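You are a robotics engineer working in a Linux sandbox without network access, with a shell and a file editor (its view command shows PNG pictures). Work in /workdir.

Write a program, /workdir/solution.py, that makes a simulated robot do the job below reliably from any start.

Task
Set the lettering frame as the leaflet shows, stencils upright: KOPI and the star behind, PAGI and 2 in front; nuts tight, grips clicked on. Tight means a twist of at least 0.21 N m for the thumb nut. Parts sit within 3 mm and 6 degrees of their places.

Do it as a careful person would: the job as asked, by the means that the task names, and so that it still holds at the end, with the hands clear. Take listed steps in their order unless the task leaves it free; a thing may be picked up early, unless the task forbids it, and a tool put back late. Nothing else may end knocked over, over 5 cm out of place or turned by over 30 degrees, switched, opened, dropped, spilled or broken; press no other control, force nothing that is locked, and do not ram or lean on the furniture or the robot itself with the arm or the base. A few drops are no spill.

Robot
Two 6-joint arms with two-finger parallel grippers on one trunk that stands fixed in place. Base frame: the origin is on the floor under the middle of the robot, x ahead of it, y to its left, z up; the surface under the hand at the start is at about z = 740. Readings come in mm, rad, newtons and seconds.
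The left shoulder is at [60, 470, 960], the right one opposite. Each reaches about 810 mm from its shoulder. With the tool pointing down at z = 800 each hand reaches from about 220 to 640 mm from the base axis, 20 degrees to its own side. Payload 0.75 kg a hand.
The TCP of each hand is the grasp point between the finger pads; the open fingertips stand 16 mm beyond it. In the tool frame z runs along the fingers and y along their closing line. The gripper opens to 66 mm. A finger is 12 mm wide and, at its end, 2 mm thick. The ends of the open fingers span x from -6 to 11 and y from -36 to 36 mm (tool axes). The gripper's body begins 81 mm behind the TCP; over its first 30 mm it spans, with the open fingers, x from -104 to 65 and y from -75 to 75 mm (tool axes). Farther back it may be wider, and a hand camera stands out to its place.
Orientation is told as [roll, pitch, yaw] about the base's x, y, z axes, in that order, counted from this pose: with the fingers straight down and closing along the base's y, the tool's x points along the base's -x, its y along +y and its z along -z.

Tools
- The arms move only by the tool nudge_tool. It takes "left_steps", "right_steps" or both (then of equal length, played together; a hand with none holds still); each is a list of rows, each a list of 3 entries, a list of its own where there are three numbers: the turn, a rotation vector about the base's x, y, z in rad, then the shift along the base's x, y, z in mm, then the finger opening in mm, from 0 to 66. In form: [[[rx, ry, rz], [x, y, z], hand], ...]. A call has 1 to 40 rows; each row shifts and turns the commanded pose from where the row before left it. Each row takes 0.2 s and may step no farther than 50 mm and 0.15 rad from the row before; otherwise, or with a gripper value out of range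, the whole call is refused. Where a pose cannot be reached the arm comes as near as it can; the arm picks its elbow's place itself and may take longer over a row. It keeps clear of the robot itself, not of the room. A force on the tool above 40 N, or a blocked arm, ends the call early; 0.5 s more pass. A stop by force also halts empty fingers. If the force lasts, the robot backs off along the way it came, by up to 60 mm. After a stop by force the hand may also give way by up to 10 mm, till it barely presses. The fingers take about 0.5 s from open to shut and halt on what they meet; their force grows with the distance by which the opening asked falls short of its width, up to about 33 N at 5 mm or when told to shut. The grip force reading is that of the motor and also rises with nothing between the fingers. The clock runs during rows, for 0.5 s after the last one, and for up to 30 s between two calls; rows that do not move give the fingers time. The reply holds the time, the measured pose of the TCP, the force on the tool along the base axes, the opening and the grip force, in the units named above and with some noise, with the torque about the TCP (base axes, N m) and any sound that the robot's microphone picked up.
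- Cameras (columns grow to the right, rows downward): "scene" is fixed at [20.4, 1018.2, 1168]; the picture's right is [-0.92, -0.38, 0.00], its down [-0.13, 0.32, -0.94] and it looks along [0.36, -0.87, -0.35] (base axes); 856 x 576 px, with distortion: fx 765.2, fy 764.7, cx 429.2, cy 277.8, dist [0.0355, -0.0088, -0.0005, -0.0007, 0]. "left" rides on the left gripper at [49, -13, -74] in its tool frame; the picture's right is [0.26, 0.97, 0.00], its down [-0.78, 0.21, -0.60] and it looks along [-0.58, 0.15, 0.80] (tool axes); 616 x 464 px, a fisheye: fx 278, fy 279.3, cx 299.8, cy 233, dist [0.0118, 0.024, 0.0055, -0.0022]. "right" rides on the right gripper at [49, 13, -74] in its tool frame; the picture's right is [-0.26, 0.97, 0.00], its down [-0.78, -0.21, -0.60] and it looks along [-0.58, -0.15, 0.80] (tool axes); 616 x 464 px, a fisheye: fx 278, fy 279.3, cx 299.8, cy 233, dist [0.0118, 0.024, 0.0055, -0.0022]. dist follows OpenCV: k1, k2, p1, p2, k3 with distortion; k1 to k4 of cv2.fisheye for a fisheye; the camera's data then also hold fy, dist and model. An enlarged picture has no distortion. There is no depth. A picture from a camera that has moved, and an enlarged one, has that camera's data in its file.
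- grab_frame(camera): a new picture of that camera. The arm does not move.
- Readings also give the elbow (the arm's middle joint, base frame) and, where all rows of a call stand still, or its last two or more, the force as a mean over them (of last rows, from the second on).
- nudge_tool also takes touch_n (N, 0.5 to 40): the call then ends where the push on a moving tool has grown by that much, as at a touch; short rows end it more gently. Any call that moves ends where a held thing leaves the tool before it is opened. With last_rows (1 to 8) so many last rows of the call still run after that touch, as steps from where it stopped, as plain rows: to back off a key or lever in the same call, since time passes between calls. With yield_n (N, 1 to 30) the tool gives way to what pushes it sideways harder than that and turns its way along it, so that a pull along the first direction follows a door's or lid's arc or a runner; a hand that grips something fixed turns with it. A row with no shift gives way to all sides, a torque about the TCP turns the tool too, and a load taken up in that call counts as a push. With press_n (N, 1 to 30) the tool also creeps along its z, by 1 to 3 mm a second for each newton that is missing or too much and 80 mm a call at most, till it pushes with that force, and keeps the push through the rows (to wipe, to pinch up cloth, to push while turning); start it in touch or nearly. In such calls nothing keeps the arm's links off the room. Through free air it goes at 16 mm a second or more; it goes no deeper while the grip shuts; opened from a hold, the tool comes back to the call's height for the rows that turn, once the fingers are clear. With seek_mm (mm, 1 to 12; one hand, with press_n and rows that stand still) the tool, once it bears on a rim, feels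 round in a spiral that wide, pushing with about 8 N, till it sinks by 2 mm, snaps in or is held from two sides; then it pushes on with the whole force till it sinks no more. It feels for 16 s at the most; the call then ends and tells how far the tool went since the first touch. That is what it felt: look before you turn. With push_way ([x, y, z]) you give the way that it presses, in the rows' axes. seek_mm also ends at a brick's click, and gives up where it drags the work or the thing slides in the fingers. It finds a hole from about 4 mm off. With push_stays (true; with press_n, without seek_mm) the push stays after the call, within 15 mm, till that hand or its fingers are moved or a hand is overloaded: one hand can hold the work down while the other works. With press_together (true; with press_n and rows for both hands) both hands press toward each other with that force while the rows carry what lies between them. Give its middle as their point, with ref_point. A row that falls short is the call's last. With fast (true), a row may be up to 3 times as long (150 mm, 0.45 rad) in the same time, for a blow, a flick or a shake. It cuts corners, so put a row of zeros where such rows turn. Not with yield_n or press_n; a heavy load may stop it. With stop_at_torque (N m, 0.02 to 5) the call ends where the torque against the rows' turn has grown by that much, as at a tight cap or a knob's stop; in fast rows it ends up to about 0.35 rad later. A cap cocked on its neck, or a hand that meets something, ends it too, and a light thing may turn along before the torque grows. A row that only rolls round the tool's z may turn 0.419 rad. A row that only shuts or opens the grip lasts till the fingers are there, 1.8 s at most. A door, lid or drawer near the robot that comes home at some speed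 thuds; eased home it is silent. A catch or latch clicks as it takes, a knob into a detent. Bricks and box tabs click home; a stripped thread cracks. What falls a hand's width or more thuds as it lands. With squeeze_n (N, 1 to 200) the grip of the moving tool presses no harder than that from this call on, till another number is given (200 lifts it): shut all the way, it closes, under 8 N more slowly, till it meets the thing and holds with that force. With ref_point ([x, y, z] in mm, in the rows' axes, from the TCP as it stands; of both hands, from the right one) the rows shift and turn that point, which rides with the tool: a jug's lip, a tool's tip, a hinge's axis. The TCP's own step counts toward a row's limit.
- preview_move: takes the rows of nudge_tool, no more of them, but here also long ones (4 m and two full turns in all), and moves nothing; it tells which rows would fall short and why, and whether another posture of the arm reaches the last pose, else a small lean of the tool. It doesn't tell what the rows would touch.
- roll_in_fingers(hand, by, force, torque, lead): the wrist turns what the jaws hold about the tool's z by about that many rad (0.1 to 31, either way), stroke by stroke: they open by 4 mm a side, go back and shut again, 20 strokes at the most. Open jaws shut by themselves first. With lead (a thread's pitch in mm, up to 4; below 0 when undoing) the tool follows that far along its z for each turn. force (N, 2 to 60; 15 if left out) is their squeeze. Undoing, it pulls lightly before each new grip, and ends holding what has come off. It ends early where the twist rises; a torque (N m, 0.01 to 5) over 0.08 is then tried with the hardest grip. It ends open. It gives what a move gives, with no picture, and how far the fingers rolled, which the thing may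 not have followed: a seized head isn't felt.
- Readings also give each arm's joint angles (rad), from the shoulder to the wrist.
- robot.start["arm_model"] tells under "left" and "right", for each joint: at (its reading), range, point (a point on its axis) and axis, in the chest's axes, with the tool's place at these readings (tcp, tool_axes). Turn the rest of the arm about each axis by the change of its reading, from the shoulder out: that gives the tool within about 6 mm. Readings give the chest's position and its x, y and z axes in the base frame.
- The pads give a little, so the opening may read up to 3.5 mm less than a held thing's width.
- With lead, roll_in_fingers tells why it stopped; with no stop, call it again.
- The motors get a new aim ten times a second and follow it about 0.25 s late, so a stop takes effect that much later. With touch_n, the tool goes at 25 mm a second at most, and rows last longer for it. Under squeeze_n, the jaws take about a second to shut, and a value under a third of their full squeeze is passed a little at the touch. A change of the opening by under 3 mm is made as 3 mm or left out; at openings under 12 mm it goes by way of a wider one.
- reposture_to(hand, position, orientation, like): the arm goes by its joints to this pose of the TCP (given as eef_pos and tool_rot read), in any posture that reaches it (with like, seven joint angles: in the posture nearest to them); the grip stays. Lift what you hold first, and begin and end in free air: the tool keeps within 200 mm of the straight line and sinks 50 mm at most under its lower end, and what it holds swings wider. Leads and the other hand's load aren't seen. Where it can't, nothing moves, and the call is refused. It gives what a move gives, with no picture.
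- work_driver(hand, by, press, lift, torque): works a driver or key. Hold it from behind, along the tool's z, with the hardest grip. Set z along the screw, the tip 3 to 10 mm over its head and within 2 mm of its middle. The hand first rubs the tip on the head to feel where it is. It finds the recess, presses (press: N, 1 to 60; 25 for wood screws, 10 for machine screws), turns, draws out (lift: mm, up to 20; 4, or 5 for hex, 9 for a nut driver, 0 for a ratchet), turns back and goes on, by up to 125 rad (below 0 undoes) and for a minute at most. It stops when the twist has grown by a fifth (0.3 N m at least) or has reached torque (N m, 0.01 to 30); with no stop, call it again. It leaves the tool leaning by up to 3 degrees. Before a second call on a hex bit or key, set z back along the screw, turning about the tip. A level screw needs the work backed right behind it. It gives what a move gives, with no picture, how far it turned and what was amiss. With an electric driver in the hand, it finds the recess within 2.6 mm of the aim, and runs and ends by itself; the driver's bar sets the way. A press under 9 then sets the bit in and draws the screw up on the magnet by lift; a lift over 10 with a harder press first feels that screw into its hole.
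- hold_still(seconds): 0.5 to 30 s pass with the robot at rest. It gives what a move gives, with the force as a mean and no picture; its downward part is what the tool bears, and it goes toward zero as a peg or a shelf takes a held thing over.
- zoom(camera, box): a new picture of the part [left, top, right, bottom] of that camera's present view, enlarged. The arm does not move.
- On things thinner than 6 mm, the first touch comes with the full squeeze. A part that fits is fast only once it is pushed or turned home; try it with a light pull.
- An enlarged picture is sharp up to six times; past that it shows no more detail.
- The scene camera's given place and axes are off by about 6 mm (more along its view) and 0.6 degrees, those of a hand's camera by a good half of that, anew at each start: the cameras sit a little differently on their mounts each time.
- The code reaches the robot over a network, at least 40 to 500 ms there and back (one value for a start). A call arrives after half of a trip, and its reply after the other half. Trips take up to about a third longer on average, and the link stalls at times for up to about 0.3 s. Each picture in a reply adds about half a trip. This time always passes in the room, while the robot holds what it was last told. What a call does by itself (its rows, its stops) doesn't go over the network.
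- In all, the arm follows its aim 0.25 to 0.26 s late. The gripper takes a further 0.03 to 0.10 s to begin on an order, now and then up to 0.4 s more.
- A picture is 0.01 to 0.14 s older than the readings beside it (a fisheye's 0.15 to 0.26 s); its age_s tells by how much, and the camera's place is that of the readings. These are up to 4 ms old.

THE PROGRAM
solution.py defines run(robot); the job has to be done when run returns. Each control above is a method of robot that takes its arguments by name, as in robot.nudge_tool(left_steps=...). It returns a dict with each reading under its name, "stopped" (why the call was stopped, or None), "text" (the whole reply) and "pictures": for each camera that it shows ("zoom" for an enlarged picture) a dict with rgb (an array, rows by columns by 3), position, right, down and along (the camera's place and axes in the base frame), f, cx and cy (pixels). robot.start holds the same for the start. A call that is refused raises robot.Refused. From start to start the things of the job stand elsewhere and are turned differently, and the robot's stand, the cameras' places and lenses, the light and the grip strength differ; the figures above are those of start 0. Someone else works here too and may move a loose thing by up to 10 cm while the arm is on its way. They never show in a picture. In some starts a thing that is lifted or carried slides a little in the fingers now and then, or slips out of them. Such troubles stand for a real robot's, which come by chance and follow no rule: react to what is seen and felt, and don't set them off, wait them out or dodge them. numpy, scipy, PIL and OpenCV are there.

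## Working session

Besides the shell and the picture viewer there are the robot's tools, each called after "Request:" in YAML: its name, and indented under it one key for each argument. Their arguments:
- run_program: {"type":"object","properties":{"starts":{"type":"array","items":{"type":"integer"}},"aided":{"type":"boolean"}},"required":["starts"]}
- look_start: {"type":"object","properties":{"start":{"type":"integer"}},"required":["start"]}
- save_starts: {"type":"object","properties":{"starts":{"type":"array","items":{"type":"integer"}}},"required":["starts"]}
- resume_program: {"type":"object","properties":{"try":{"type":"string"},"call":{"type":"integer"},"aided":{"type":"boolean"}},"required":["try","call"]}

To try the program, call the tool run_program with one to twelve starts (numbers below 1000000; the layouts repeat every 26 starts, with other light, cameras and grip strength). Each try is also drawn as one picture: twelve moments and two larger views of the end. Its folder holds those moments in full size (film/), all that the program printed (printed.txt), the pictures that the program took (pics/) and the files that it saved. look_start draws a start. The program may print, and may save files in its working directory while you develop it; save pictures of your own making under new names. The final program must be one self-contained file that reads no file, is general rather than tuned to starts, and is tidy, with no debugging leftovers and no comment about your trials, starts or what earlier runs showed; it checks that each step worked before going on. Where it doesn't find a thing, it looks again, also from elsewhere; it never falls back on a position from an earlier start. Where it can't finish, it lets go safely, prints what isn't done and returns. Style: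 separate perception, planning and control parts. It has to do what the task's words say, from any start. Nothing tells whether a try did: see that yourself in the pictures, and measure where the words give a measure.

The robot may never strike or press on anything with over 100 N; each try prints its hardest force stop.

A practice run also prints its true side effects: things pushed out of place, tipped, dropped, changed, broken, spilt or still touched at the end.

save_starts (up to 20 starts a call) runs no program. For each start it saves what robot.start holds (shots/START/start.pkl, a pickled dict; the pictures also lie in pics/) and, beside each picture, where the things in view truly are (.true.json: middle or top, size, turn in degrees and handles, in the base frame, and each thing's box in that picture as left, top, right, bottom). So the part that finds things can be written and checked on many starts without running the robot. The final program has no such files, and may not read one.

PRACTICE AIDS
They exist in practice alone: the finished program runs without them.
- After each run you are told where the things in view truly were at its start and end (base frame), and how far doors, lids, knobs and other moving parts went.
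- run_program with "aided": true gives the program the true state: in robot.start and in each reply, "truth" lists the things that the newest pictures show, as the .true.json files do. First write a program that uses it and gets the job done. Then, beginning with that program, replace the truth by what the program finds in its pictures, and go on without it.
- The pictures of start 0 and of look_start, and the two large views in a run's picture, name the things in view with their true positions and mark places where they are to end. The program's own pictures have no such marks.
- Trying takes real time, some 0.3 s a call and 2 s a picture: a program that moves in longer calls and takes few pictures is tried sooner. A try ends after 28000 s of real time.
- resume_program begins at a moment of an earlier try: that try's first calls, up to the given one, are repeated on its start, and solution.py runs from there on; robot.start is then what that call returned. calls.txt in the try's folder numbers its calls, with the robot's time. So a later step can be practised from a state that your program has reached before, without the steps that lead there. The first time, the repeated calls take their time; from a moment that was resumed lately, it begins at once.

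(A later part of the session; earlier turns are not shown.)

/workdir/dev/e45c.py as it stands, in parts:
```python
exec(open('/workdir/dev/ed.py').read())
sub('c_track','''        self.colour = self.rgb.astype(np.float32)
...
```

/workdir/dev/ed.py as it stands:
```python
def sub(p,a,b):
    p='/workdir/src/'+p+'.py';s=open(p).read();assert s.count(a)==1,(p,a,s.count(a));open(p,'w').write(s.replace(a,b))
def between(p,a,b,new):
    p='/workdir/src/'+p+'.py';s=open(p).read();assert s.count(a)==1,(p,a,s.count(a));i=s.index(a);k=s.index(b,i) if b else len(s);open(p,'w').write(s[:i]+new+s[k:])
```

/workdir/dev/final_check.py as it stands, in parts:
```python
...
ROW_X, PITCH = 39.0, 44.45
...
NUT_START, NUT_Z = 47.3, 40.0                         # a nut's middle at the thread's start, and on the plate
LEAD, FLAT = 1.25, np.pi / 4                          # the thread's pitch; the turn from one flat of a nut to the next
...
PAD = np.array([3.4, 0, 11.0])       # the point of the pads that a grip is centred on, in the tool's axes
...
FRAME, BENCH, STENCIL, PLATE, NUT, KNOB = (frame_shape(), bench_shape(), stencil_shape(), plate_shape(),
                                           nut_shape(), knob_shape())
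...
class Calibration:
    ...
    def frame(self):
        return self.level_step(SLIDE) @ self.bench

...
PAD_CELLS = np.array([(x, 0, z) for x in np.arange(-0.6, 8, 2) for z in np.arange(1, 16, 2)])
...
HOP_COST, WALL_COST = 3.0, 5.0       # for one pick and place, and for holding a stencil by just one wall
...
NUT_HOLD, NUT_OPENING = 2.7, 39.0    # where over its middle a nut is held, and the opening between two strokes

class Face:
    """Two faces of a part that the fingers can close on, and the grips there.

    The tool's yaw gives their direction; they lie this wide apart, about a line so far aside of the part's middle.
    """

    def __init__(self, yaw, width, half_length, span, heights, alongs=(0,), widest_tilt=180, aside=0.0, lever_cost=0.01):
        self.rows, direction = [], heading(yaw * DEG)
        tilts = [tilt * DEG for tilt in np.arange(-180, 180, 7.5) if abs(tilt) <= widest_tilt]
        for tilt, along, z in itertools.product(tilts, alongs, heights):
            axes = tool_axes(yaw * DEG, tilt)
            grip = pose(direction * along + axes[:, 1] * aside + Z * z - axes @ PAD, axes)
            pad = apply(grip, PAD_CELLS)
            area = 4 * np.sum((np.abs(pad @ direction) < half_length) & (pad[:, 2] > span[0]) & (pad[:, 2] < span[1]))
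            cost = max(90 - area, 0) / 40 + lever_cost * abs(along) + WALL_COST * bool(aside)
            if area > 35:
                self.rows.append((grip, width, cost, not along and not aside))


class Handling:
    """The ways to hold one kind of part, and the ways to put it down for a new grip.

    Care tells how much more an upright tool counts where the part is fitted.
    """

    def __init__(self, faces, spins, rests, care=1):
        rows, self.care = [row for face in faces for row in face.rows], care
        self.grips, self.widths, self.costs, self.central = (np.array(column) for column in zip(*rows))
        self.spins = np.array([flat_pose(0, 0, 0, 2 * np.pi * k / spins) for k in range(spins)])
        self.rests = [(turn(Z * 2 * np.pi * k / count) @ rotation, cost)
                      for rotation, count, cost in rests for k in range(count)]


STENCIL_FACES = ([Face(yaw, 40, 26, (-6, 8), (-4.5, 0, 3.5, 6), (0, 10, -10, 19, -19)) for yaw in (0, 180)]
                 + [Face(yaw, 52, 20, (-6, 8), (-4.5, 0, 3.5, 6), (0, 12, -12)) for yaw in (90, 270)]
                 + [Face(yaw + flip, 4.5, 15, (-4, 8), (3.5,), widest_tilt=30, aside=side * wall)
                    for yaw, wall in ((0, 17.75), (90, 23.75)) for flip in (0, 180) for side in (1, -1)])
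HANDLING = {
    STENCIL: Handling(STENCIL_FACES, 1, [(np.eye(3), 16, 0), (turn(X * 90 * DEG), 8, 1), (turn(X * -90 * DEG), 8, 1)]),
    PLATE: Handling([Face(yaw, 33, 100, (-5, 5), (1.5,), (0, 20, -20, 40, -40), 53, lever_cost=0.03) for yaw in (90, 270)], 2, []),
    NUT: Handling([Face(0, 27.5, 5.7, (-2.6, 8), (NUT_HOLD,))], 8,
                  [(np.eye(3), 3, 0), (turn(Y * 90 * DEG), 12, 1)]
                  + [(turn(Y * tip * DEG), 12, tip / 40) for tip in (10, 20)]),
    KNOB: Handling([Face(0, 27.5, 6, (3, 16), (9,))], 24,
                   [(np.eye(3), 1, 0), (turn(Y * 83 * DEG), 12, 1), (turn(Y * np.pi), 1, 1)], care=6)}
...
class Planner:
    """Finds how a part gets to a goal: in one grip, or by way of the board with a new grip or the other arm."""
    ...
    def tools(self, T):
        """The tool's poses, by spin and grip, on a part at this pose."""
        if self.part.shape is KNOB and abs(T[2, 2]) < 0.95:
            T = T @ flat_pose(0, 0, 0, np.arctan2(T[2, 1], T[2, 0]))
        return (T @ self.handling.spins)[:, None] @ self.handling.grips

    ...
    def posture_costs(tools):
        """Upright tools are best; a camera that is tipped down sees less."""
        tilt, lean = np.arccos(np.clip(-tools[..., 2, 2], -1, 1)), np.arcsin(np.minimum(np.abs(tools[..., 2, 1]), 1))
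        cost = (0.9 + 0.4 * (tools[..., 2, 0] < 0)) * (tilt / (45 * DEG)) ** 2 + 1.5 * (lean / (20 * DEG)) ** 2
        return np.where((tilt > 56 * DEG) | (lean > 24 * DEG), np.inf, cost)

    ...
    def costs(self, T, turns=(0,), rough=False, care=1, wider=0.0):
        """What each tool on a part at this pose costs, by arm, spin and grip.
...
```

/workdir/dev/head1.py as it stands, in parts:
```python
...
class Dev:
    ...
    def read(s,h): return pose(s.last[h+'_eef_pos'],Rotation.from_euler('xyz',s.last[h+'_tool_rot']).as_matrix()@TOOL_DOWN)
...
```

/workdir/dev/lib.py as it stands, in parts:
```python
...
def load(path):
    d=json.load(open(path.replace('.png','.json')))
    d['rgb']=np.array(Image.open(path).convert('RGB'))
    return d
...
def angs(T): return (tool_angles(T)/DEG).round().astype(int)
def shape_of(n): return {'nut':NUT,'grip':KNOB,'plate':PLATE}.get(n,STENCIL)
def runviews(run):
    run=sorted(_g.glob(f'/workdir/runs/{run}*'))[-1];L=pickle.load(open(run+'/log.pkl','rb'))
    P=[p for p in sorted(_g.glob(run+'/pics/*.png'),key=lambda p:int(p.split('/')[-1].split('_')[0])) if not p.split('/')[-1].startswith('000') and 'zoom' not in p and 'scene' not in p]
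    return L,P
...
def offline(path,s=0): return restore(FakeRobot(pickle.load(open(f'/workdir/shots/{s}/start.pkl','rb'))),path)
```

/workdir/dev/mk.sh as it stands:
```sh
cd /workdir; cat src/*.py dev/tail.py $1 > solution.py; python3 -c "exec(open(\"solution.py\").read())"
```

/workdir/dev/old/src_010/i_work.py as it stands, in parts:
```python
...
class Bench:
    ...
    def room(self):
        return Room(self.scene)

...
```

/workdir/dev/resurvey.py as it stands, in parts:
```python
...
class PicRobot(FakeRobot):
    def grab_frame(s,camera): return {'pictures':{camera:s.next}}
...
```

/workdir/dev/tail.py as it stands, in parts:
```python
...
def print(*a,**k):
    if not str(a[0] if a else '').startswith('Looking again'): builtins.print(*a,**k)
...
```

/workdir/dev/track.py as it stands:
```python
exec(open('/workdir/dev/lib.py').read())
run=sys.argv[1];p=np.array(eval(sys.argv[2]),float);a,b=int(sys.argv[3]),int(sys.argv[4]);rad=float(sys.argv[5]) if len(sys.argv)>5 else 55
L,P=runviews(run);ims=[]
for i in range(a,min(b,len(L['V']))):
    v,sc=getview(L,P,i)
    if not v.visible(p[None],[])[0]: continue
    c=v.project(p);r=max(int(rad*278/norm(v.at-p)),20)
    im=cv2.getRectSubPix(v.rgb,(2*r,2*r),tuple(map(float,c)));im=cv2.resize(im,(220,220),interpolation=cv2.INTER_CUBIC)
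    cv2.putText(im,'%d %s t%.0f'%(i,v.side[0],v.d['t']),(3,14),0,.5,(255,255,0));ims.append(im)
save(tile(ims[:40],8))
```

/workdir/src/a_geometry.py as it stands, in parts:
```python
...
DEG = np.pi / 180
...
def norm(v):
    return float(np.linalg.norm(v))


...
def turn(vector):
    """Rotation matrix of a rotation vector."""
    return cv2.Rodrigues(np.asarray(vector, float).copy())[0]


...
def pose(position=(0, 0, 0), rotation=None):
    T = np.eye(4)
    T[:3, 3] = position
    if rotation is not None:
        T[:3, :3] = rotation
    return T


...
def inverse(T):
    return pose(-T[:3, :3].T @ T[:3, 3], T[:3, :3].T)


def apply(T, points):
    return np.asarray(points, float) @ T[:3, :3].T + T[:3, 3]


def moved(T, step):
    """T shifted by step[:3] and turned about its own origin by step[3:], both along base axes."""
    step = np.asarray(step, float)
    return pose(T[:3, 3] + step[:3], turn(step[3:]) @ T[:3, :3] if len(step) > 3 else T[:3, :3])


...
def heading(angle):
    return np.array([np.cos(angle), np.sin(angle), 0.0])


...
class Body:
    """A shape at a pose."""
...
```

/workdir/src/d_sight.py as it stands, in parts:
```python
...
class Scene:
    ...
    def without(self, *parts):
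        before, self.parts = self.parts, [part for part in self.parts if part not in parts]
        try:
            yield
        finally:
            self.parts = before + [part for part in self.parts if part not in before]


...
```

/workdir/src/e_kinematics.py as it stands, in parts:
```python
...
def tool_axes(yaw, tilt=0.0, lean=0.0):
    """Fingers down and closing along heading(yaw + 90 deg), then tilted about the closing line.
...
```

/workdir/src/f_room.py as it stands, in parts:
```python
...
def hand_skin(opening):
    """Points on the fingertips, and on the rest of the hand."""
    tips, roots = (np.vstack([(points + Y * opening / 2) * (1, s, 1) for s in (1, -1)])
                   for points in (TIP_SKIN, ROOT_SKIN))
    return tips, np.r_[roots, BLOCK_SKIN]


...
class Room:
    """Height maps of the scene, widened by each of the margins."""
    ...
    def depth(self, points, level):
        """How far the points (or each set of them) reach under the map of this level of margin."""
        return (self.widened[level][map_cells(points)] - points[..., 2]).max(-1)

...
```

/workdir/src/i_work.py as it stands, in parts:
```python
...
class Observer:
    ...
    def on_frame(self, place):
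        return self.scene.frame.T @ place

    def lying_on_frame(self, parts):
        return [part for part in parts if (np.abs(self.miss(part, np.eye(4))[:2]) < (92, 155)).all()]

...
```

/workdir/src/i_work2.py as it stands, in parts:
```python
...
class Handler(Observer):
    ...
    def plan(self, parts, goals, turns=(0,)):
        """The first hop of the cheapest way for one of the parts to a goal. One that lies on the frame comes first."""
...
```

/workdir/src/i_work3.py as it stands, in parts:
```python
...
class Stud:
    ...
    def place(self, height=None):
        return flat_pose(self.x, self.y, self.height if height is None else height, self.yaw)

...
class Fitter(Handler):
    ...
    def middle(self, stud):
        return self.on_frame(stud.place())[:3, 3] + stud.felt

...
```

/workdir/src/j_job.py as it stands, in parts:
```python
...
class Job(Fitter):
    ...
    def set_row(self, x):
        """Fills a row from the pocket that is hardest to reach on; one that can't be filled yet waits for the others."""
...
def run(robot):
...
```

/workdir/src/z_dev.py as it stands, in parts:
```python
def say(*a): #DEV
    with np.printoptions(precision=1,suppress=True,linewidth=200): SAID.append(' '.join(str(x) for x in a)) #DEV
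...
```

View /workdir/dev/a.png

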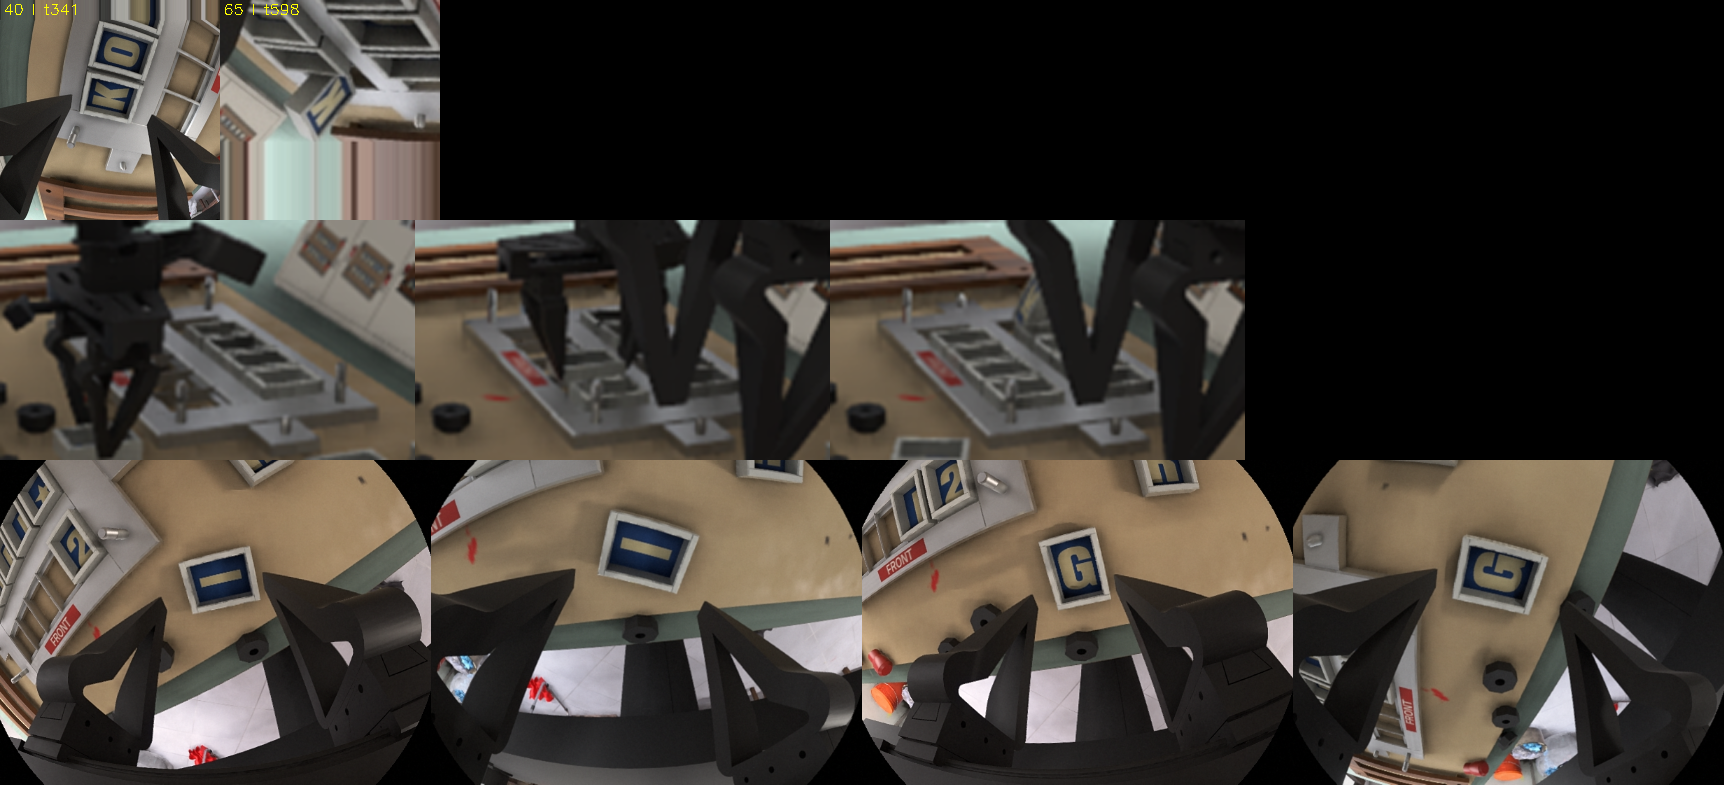

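```bash
cd /workdir && grep "CHECKPOINT s3" runs/045_start49/said.txt; awk '$2>338 && $2<350' runs/045_start49/calls.txt; awk '$2>514 && $2<518' runs/045_start49/calls.txt; cat > dev/exp18.py <<'E'
RESUME='/workdir/runs/045_start49/s3.ckpt'
class Stop(Exception): pass
def main(j):
    call=j.link.call;last=[None]
    def logged(name,**a):
        r=call(name,**a);g=j.link.robot.grab_frame(camera='scene')
        k=[(t['centre'],t.get('yaw')) for t in g['truth'] if 'letter k' in t['name']] if isinstance(g['truth'],list) else g['truth']
        if k!=last[0]: say('KKK',r['time'],str(k)[:200])
        last[0]=k
        if r['time']>580 or k and isinstance(k,list) and k[0][0][2]>770: raise Stop
        return r
    j.link.call=logged
    try: j.set_row(-ROW_X)
    except Stop: pass
    j.link.call=call
E
sh dev/mk.sh dev/exp18.py
```

```text
CHECKPOINT s3 t 340.7
177 339.4 s nudge_tool
178 340.7 s nudge_tool
179 341.5 s grab_frame
180 346.8 s nudge_tool
181 347.5 s grab_frame
182 349.2 s nudge_tool
266 516.3 s nudge_tool
267 517.0 s grab_frame
```

Request:
resume_program:
  try: "045_start49"
  call: 179
  aided: true

```text
start 49: the program ran to its end; ended at 595 s after 182 calls; force stops 0; side effects: none; picture: runs/046_start49/film.png
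truly, at the start (base frame, mm): letter k stencil middle [513.0, -162.0, 760.0], turned -90.0 degrees; letter o stencil middle [347.0, -234.0, 760.0], turned -90.0 degrees; letter p stencil middle [596.0, -90.0, 760.0], turned -90.0 degrees; letter i stencil middle [430.0, -162.0, 760.0], turned -90.0 degrees; star stencil middle [611.0, -241.0, 760.0], turned -106.0 degrees; letter p stencil middle [329.0, -97.0, 760.0], turned -136.0 degrees; letter a stencil middle [430.0, -234.0, 760.0], turned -90.0 degrees; letter g stencil middle [596.0, -162.0, 760.0], turned -90.0 degrees; letter i stencil middle [513.0, -90.0, 760.0], turned -90.0 degrees; number two stencil middle [347.0, -162.0, 760.0], turned -90.0 degrees; clamp plate middle [471.0, 485.0, 765.0], turned 0.0 degrees; thumb nut middle [294.0, 210.0, 752.0], turned -103.0 degrees; thumb nut middle [316.0, 137.0, 760.0], turned 57.0 degrees; thumb nut middle [338.0, 77.0, 760.0], turned -115.0 degrees; thumb nut middle [295.0, 4.0, 751.0], turned -179.0 degrees; lifting grip middle [321.0, 307.0, 765.0], turned -21.0 degrees
truly, at the end (base frame, mm): letter k stencil middle [540.0, 249.0, 766.0], turned -90.0 degrees; letter o stencil middle [540.0, 204.0, 766.0], turned -90.0 degrees; letter p stencil middle [596.0, -90.0, 760.0], turned -90.0 degrees; letter i stencil middle [540.0, 116.0, 766.0], turned -90.0 degrees; star stencil middle [539.0, 71.0, 766.0], turned -90.0 degrees; letter p stencil middle [540.0, 160.0, 766.0], turned -90.0 degrees; letter a stencil middle [429.0, -234.0, 760.0], turned -90.0 degrees; letter g stencil middle [461.0, 161.0, 766.0], turned -90.0 degrees; letter i stencil middle [462.0, 116.0, 766.0], turned -90.0 degrees; number two stencil middle [462.0, 71.0,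 766.0], turned -90.0 degrees; clamp plate middle [471.0, 485.0, 765.0], turned 0.0 degrees; thumb nut middle [294.0, 210.0, 752.0], turned -103.0 degrees; thumb nut middle [316.0, 137.0, 760.0], turned 57.0 degrees; thumb nut middle [338.0, 77.0, 760.0], turned -115.0 degrees; thumb nut middle [295.0, 4.0, 751.0], turned -179.0 degrees; lifting grip middle [321.0, 307.0, 765.0], turned -21.0 degrees
OK troubles 0 bugs 0 MB 237
```

```bash
cd /workdir && cut -c1-170 runs/046_start49/said.txt | grep -v "sign\|seen\|lifted" | head -50
```

```text
pick 2 [ 347.9 -169.5  760. ] left 52.0 [ 90 -37   0] skew 0 cost 5.6 last True t 341.5
KKK 346.6 [([540.0, 249.0, 766.0], -90.0)]
  [0] left NOT PLACED 1.0 30 0 [ 0.  -0.   0.1] [-0.  0. -0.]
  miss [ 1.1 -0.4  0.7] opening 50.8 grip force 32.8
  grip 0.87 [0.5 0.  0.9] [-0.5 -0.5  0.1] view 1 True 1.0 130 [ 0.1 -0.  -0.2]
  place [463.3  63.2 768. ] [ 90 -38   0] hover miss [-0.1  0.2 -2.4] end miss [-0.7  0.3  0.4] [ 2.  -0.3  2.1]
  seated 2 0.85 [-0.8 -0.  -0.7] [-0.1 -0.1 -0.1] slide [0.3 0.2 0.1] view 2
pick I [514.  -97.8 760. ] right 52.0 [-90 -15   0] skew 0 cost 7.0 last False t 375.2
  miss [-0.6 -0.8  0.9] opening 50.8 grip force 33.3
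  grip 0.87 [-0.7  0.2  4.7] [-0.3 -0.3 -0. ] view 4 True 0.99 96 [ 0.3 -0.  -0. ]
  place [361. -16. 760.] [158 -15   0] hover miss [-0.1 -0.3 -1.9] end miss [0.  0.3 0.5] [0.8 1.  2.4]
  lies 0.89 [-0.7  0.9 -0. ]
pick I [360.3 -15.1 760. ] left 52.0 [157   0   0] skew 0 cost 3.4 last True t 416.3
  miss [ 0.5  0.4 -1.5] opening 50.8 grip force 33.0
  grip 0.71 [0.1 0.1 0.2] [-0.   0.6  0.4] view 7 True 0.99 97 [0.2 0.1 0.1]
  place [463.1 107.7 768. ] [-89   0   0] hover miss [0.6 0.6 0.4] end miss [-0.4  0.6  1.7] [-0.1  0.   3.8]
  place [463.1 107.7 768. ] [-90   0   0] hover miss [0.6 0.6 0.4] end miss [-0.5  0.3  1. ] [-5.6  5.   2.9]
  seated I 0.75 [-0.4  0.3 -0.5] [ 1.3 -0.3  0.3] slide [-0.2  0.1 -0. ] view 8
pick G [ 597.  -170.2  760. ] right 40.0 [180 -15   0] skew 0 cost 7.4 last False t 468.1
  miss [-0.8  0.2 -1.1] opening 38.9 grip force 32.8
  grip 0.82 [0.5 0.1 0.4] [-0.9  1.1  0.1] view 10 True 0.96 43 [0. 0. 0.]
  place [361. -16. 760.] [-180  -14   -1] hover miss [-0.2  0.7 -2. ] end miss [-1.  -0.   0.5] [-2.4 -4.3  5.3]
  lies 0.85 [-1.3  0.3 -0.2]
pick G [359.7 -15.7 759.8] left 52.0 [90 -7  0] skew 0 cost 3.4 last True t 508.4
  miss [-1.3 -0.6  0.7] opening 50.8 grip force 32.4
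  grip 0.76 [ 0.4 -0.   0.3] [ 0.3  0.  -0.1] view 13 True 0.99 104 [-0.3  0.1  0. ]
  place [462.9 151.9 768. ] [90 -7  0] hover miss [ 1.  -0.7  1.7] end miss [-0.5  0.3 -1.3] [-2.6  2.2  3.2]
  seated G 0.82 [-0.6  0.2  0.5] [-0.9 -0.5  0. ] slide [ 0.4 -0.1  0. ] view 14
pick A [ 430.7 -242.   760. ] right 40.0 [0 0 0] skew 0 cost 7.0 last False t 555.8
  miss [ 0.2  0.3 -0.4] opening 38.9 grip force 33.1
```

```bash
cd /workdir && grep -n "found\|gone\|^pick \(nut\|grip\)\|shortfall\|  frame\|lies\|CHECK" runs/045_start76/said.txt | grep -v "lies" | cut -c1-200; python3 - <<'E'
exec(open('/workdir/dev/lib.py').read())
L,P=runviews('045_start76');print(len(L['V']))
for n,T in L['V'][-3]['parts']:
    if n in('nut','grip'): print(n,T[:3,3],T[:3,2],T[:3,0])
E
python3 dev/track.py 045_start76 344,279,753 0 300 60
```

```text
1:  found [('I', [467, -221, 760], 0), ('I', [550, -149, 760], 0), ('*', [633, -293, 760], 0), ('7', [550, -293, 760], 0), ('P', [384, -149, 760], 0), ('2', [384, -221, 760], 0), ('K', [550, -221, 760
2:  found [('plate', [508, 426, 765], 0)] of ['plate']
3:  found [('grip', [408, 50, 765], 83), ('grip', [388, 168, 766], 80)] of ['grip', 'grip']
4:  found [('nut', [332, -46, 751], 35), ('nut', [332, 270, 754], 56), ('nut', [403, -15, 760], 0), ('nut', [329, 74, 750], 13)] of ['nut', 'nut', 'nut', 'nut']
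6:CHECKPOINT s1 t 58.1
7:shortfall 93.90028379792113
8:pick grip [388.  168.  766.1] left 27.5 [ 8 51  0] skew 0 cost 7.8 last True t 58.1
19:pick nut [329.   74.2 749.8] left 27.5 [-9  6  1] skew 0 cost 4.0 last True t 103.7
30:pick grip [407.5  49.6 765.5] left 27.5 [-36  31  15] skew 0 cost 10.8 last False t 132.6
41:pick grip [390.   79.3 772.5] left 27.5 [-167   -7    0] skew 0 cost 4.2 last True t 164.2
50:pick nut [402.9 -14.5 760.1] left 27.5 [ 84 -15   0] skew 0 cost 4.7 last True t 195.3
57:pick nut [331.5 -46.  750.5] left 27.5 [-179  -13    2] skew 0 cost 4.8 last True t 220.7
68:  frame [5.7 6.7 0.  0.  0.  2.6]
70:CHECKPOINT s2 t 284.9
114:  found [('O', [401, -295, 760], 0)] of ['O']
154:CHECKPOINT s3 t 562.9
232:CHECKPOINT s4 t 835.9
264:CHECKPOINT s5 t 876.9
265:pick nut [323.4  39.8 748.2] right 27.5 [ 0 38  0] skew 0 cost 6.1 last True t 876.9
338:pick nut [421.9 316.2 760.6] left 27.5 [-149    0    0] skew 0 cost 3.0 last True t 1397.3
364:pick nut [409.1 282.2 760.2] left 27.5 [135   0   0] skew 0 cost 5.0 last True t 1675.3
395:shortfall 92.53504217528427
400:  frame [-1.9  2.2  0.   0.   0.   1. ]
414:shortfall 92.69241284310397
453:  frame [ -4.1 -12.1   0.    0.    0.   -1.8]
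190
nut [331.63 269.1  753.9 ] [-0.56  0.36  0.75] [-0.63  0.4  -0.66]
grip [381.9  298.02 772.65] [ 0. -0.  1.] [ 1.  0. -0.]
grip [605.16 298.72 772.53] [-0.  0.  1.] [-0.72  0.7  -0.  ]
nut [509.69 -27.72 792.2 ] [0. 0. 1.] [-0.98  0.2   0.  ]
nut [372.91 233.84 792.2 ] [0. 0. 1.] [-0.44  0.9   0.  ]
nut [504.89 236.24 792.2 ] [0. 0. 1.] [-0.44  0.9   0.  ]
```

View /workdir/dev/a.png

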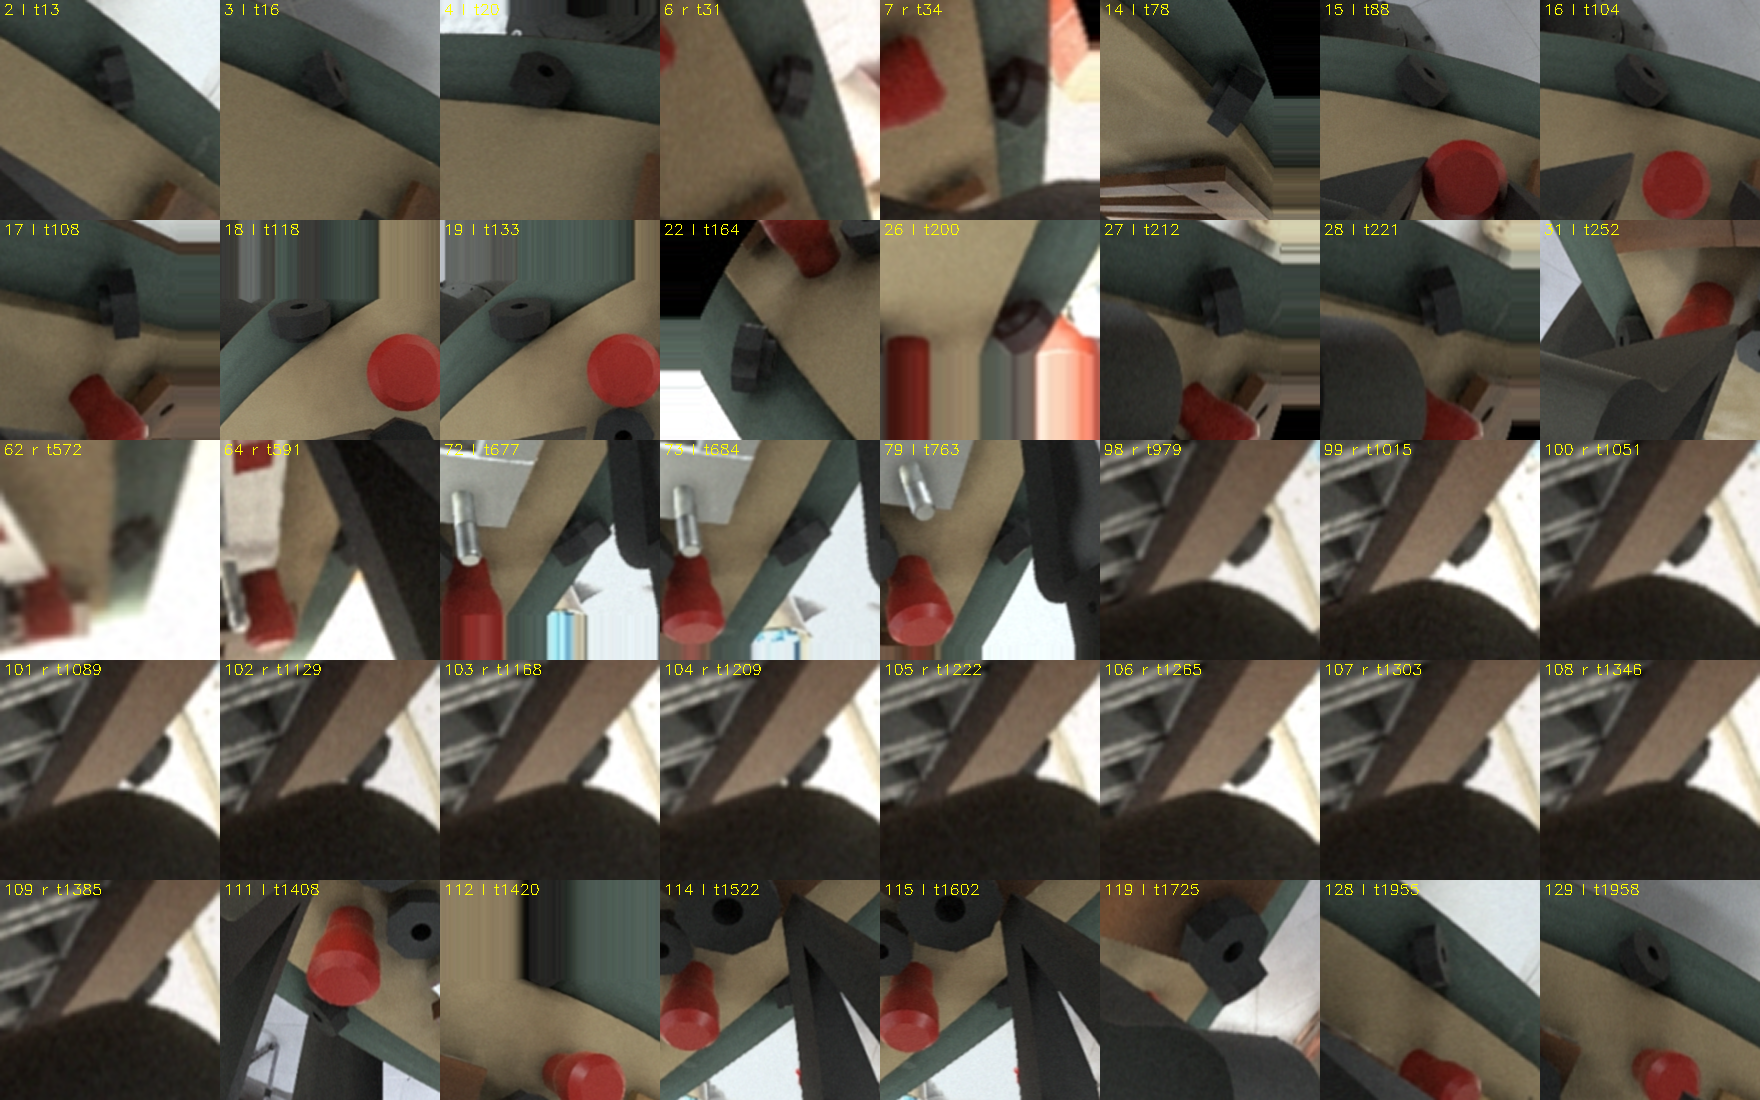

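```bash
cd /workdir && cat >> dev/lib.py <<'E'
def atview(run,ck,i):
    j=offline(f'/workdir/runs/{run}/{ck}.ckpt',int(run.split('start')[1])%26);d=pickle.load(open(f'/workdir/runs/{run}/log.pkl','rb'))['V'][i]
    j.scene.parts=[Body(shape_of(n),T,n) for n,T in d['parts']];j.scene.frame.T=d['frame'];j.scene.fitted={}
    for p in j.lying_on_frame(j.scene.parts):
        if p.T[2,2]>.999: j.scene.fitted[p]=inverse(d['frame'])@p.T
    return j
def hopinfo(h): return None if h is None else '%s w%g pick %s place %s at %s last %s cost %.1f'%(h.side,h.width,angs(h.pick),angs(h.place),h.rest[:3,3].round(),h.last,h.cost)
E
cat > dev/t76.py <<'E'
exec(open('/workdir/dev/lib.py').read())
for i in (14,125,-3):
  j=atview('045_start76','s5',i);nut=min(j.scene.loose,key=lambda p:norm(p.at-(332,270,754)));print(i,nut.at,nut.T[:3,2],j.scene.frame.T[:3,3])
  stud=j.studs[3];goals=[(j.on_frame(stud.place(NUT_START+5)),0)]
  for what in ([],[p for p in j.scene.loose if p.name=='grip']):
    with j.scene.without(nut,*what):
        P=Planner(nut,Room(j.scene),j.reaches);print(len(what),hopinfo(P.plan(goals,np.linspace(0,-FLAT,7),[],90)))
        T=P.tools(nut.T);c=P.costs(nut.T);r=P.costs(nut.T,rough=True);pc=P.posture_costs(T)
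        print(' posture ok',np.isfinite(pc).sum(),'reach ok',np.isfinite(r).sum((1,2)),'room ok',np.isfinite(c).sum((1,2)))
        if not what:
          for s,g in zip(*np.nonzero(np.isfinite(r).any(0))):
            tips,rest=hand_skin(35.5);print('   ',s,angs(T[s,g]),r[:,s,g],c[:,s,g],'tips %.1f rest %.1f'%(P.room.depth(apply(T[s,g],tips),0),P.room.depth(apply(T[s,g],rest),2))) if g%3==0 and i==-3 else 0
E
python3 dev/t76.py
```

```text
14 [331.53 269.77 754.14] [-0.65  0.52  0.56] [538.01 101.   752.  ]
0 None
 posture ok 28 reach ok [9 0] room ok [0 0]
2 None
 posture ok 28 reach ok [9 0] room ok [0 0]
125 [331.53 269.77 754.14] [-0.65  0.52  0.56] [466.97  99.1  752.  ]
0 None
 posture ok 28 reach ok [9 0] room ok [0 0]
2 None
 posture ok 28 reach ok [9 0] room ok [0 0]
-3 [331.63 269.1  753.9 ] [-0.56  0.36  0.75] [441.3  103.06 752.  ]
0 None
 posture ok 30 reach ok [10  0] room ok [0 0]
    4 [-32 -48   0] [1.04  inf] [inf inf] tips 20.8 rest 41.2
    4 [-32 -26   0] [0.3 inf] [inf inf] tips 2.8 rest 14.0
    4 [-32  -3   0] [ 0. inf] [inf inf] tips 1.4 rest 2.7
2 None
 posture ok 30 reach ok [10  0] room ok [0 0]
```

```bash
cd /workdir && cat > dev/e46.py <<'E'
exec(open('/workdir/dev/ed.py').read())
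between('g_plan','class Face:','class Handling','''class Face:
    """Two faces of a part that the fingers can close on, and the grips there.

    The tool's yaw gives their direction; they lie this wide apart, about a line so far aside of the part's middle.
    Where there is no room under the part, the fingers may stop short of a grip's point.
    """

    def __init__(self, yaw, width, half_length, span, heights, alongs=(0,), shorts=(0,), widest_tilt=180, aside=0.0,
                 lever_cost=0.01):
        self.rows, direction = [], heading(yaw * DEG)
        tilts = [tilt * DEG for tilt in np.arange(-180, 180, 7.5) if abs(tilt) <= widest_tilt]
        for tilt, along, z, short in itertools.product(tilts, alongs, heights, shorts):
            axes = tool_axes(yaw * DEG, tilt)
            grip = pose(direction * along + axes[:, 1] * aside + Z * z - axes @ (PAD + Z * short), axes)
            pad = apply(grip, PAD_CELLS)
            area = 4 * np.sum((np.abs(pad @ direction) < half_length) & (pad[:, 2] > span[0]) & (pad[:, 2] < span[1]))
            cost = max(90 - area, 0) / 40 + lever_cost * abs(along) + WALL_COST * bool(aside) + short
            if area > 35:
                self.rows.append((grip, width, cost, not along and not aside))


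''')
sub('g_plan','''    PLATE: Handling([Face(yaw, 33, 100, (-5, 5), (1.5,), (0, 20, -20, 40, -40), 53, lever_cost=0.03) for yaw in (90, 270)], 2, []),
    NUT: Handling([Face(0, 27.5, 5.7, (-2.6, 8), (NUT_HOLD,))], 8,''','''    PLATE: Handling([Face(yaw, 33, 100, (-5, 5), (1.5,), (0, 20, -20, 40, -40), widest_tilt=53, lever_cost=0.03)
                     for yaw in (90, 270)], 2, []),
    NUT: Handling([Face(0, 27.5, 5.7, (-2.6, 8), (NUT_HOLD,), shorts=(0, 2.5, 5))], 8,''')
sub('g_plan','''(3, 16), (9,))], 24,''','''(3, 16), (9,), shorts=(0, 2.5))], 24,''')
sub('g_plan','''Handling(STENCIL_FACES, 1, [(np.eye(3), 16, 0), (turn(X * 90 * DEG), 8, 1), (turn(X * -90 * DEG), 8, 1)]),''','''Handling(STENCIL_FACES, 1,
                      [(np.eye(3), 16, 0)] + [(turn(axis * 90 * DEG), 8, 1 + abs(axis[1])) for axis in (X, -X, Y, -Y)]),''')
E
python3 dev/e46.py; sed -i 's/if g%3==0 and i==-3/if np.isfinite(c[:,s,g]).any() and i==-3/' dev/t76.py; python3 dev/t76.py; cat > dev/t49.py <<'E'
exec(open('/workdir/dev/lib.py').read())
for i in (108,-3):
  j=atview('045_start49','s4',i);k=[p for p in j.scene.parts if p.name=='K'][0];print(k.T);pocket=pose((ROW_X,2*PITCH,14))
  for _ in range(4):
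    t=time.time()
    try: h=j.plan([k],[(moved(j.on_frame(pocket),Z*r),c) for r,c in ((2,0),(5,.5),(8,1.3))])
    except Trouble: print('none');break
    print(hopinfo(h),h.rest[:3,2],time.time()-t);k.T=h.rest
    if h.last: break
E
python3 dev/t49.py
```

```text
14 [331.53 269.77 754.14] [-0.65  0.52  0.56] [538.01 101.   752.  ]
0 left w27.5 pick [-38   4  -2] place [ 90 -33   0] at [387. -86. 763.] last False cost 11.6
 posture ok 84 reach ok [27  0] room ok [11  0]
2 left w27.5 pick [-38   4  -2] place [ 90 -33   0] at [387. -86. 763.] last False cost 11.6
 posture ok 84 reach ok [27  0] room ok [11  0]
125 [331.53 269.77 754.14] [-0.65  0.52  0.56] [466.97  99.1  752.  ]
0 left w27.5 pick [-38  11  -2] place [-60 -25   0] at [444. 330. 763.] last False cost 12.7
 posture ok 84 reach ok [27  0] room ok [3 0]
2 left w27.5 pick [-38  -4  -2] place [ 90 -40   0] at [413. 295. 763.] last False cost 11.1
 posture ok 84 reach ok [27  0] room ok [10  0]
-3 [331.63 269.1  753.9 ] [-0.56  0.36  0.75] [441.3  103.06 752.  ]
0 left w27.5 pick [-32   4   0] place [ 91 -38   0] at [378. -30. 804.] last True cost 8.8
 posture ok 90 reach ok [30  0] room ok [5 0]
    4 [-32  -3   0] [ 0. inf] [1.54  inf] tips -3.6 rest -2.3
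    4 [-32   4   0] [0.24  inf] [1.97  inf] tips -1.7 rest -6.3
    4 [-32   4   0] [0.22  inf] [1.02  inf] tips -4.2 rest -9.8
    4 [-32  12   0] [1.27  inf] [2.24  inf] tips -2.3 rest -16.6
    4 [-32  12   0] [1.18  inf] [1.43  inf] tips -4.7 rest -18.5
2 left w27.5 pick [-32   4   0] place [ 91 -38   0] at [378. -30. 804.] last True cost 7.3
 posture ok 90 reach ok [30  0] room ok [7 0]
[[ -0.3    0.15   0.94 543.94]
 [  0.26   0.96  -0.07 236.38]
 [ -0.92   0.23  -0.33 783.91]
 [  0.     0.     0.     1.  ]]
left w40 pick [-9  3 13] place [-135   22    0] at [360. 214. 778.] last False cost 15.6 [-0.71 -0.71  0.  ] 3.500668525695801
left w40 pick [-135  -52    0] place [23 38  0] at [360. 214. 760.] last False cost 8.6 [-0. -0.  1.] 1.9604666233062744
left w52 pick [-68   0   0] place [-90   0   0] at [541. 241. 768.] last True cost 3.2 [0. 0. 1.] 0.3197150230407715
[[ -0.31   0.2    0.93 542.6 ]
 [  0.25   0.96  -0.12 236.03]
 [ -0.92   0.2   -0.34 784.21]
 [  0.     0.     0.     1.  ]]
left w40 pick [-12   2  11] place [-135   22    0] at [360. 121. 778.] last False cost 15.6 [-0.71 -0.71  0.  ] 2.482515335083008
left w40 pick [-135  -52    0] place [ 0 38  0] at [360. 121. 760.] last False cost 8.7 [-0.  0.  1.] 1.8706986904144287
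left w52 pick [90  0  0] place [90  0  0] at [541. 240. 768.] last True cost 3.2 [0. 0. 1.] 0.32605576515197754
```

```bash
cd /workdir && ls src dev | head -100 && wc -l src/*.py && cat dev/mk.sh dev/final.sh dev/full.py
```

```text
dev:
a.png
al.py
b.png
bundle.py
cam.py
crops.py
e45.py
e45b.py
e45c.py
e46.py
ed.py
errs.py
ev1.py
events.py
exp1.py
exp10.py
exp11.py
exp12.py
exp13.py
exp14.py
exp15.py
exp16.py
exp17.py
exp18.py
exp2.py
exp3.py
exp4.py
exp5.py
exp6.py
exp7.py
exp8.py
exp9.py
far.py
final.sh
final_check.py
fing.py
fingers.py
fingfit.py
full.py
glyphs.pkl
gripfit.py
head0.py
head1.py
head2.py
jamplan.py
kinfit.py
lag.py
lag2.py
lag3.py
lat.py
letters.pkl
lib.py
mem.py
mem2.py
memlog.txt
mk.sh
mon.txt
mont.py
mountev.py
mounts.pkl
near.py
old
order.py
parts_009_start28.pkl
parts_009_start30.pkl
parts_009_start36.pkl
parts_009_start39.pkl
parts_009_start45.pkl
parts_009_start46.pkl
parts_009_start47.pkl
parts_009_start50.pkl
pc2.py
picks.py
pinfit.py
places.py
plansim.py
postcheck.py
r1.txt
r2.txt
resurvey.py
show.py
signs.py
signs2.py
stiff.py
stiff2.py
stiff3.py
studfit.py
sum.sh
sw.py
t1.py
t10.py
t11.py
t12.py
t13.py
t14.py
t15.py
t16.py
t17.py
t18.py
   206 src/a_geometry.py
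   180 src/b_models.py
   270 src/c_track.py
   128 src/d_calibration.py
   346 src/d_find.py
   188 src/d_sight.py
   100 src/e_kinematics.py
   161 src/f_room.py
   328 src/g_plan.py
   244 src/h_arm.py
   236 src/i_work.py
   191 src/i_work2.py
   304 src/i_work3.py
   319 src/j_job.py
     7 src/z_dev.py
  3208 total
cd /workdir; cat src/*.py dev/tail.py $1 > solution.py; python3 -c "exec(open(\"solution.py\").read())"
cd /workdir; cat src/*.py | grep -v '#DEV' > ${1:-solution.py}; python3 -c "exec(open('${1:-solution.py}').read())"
```

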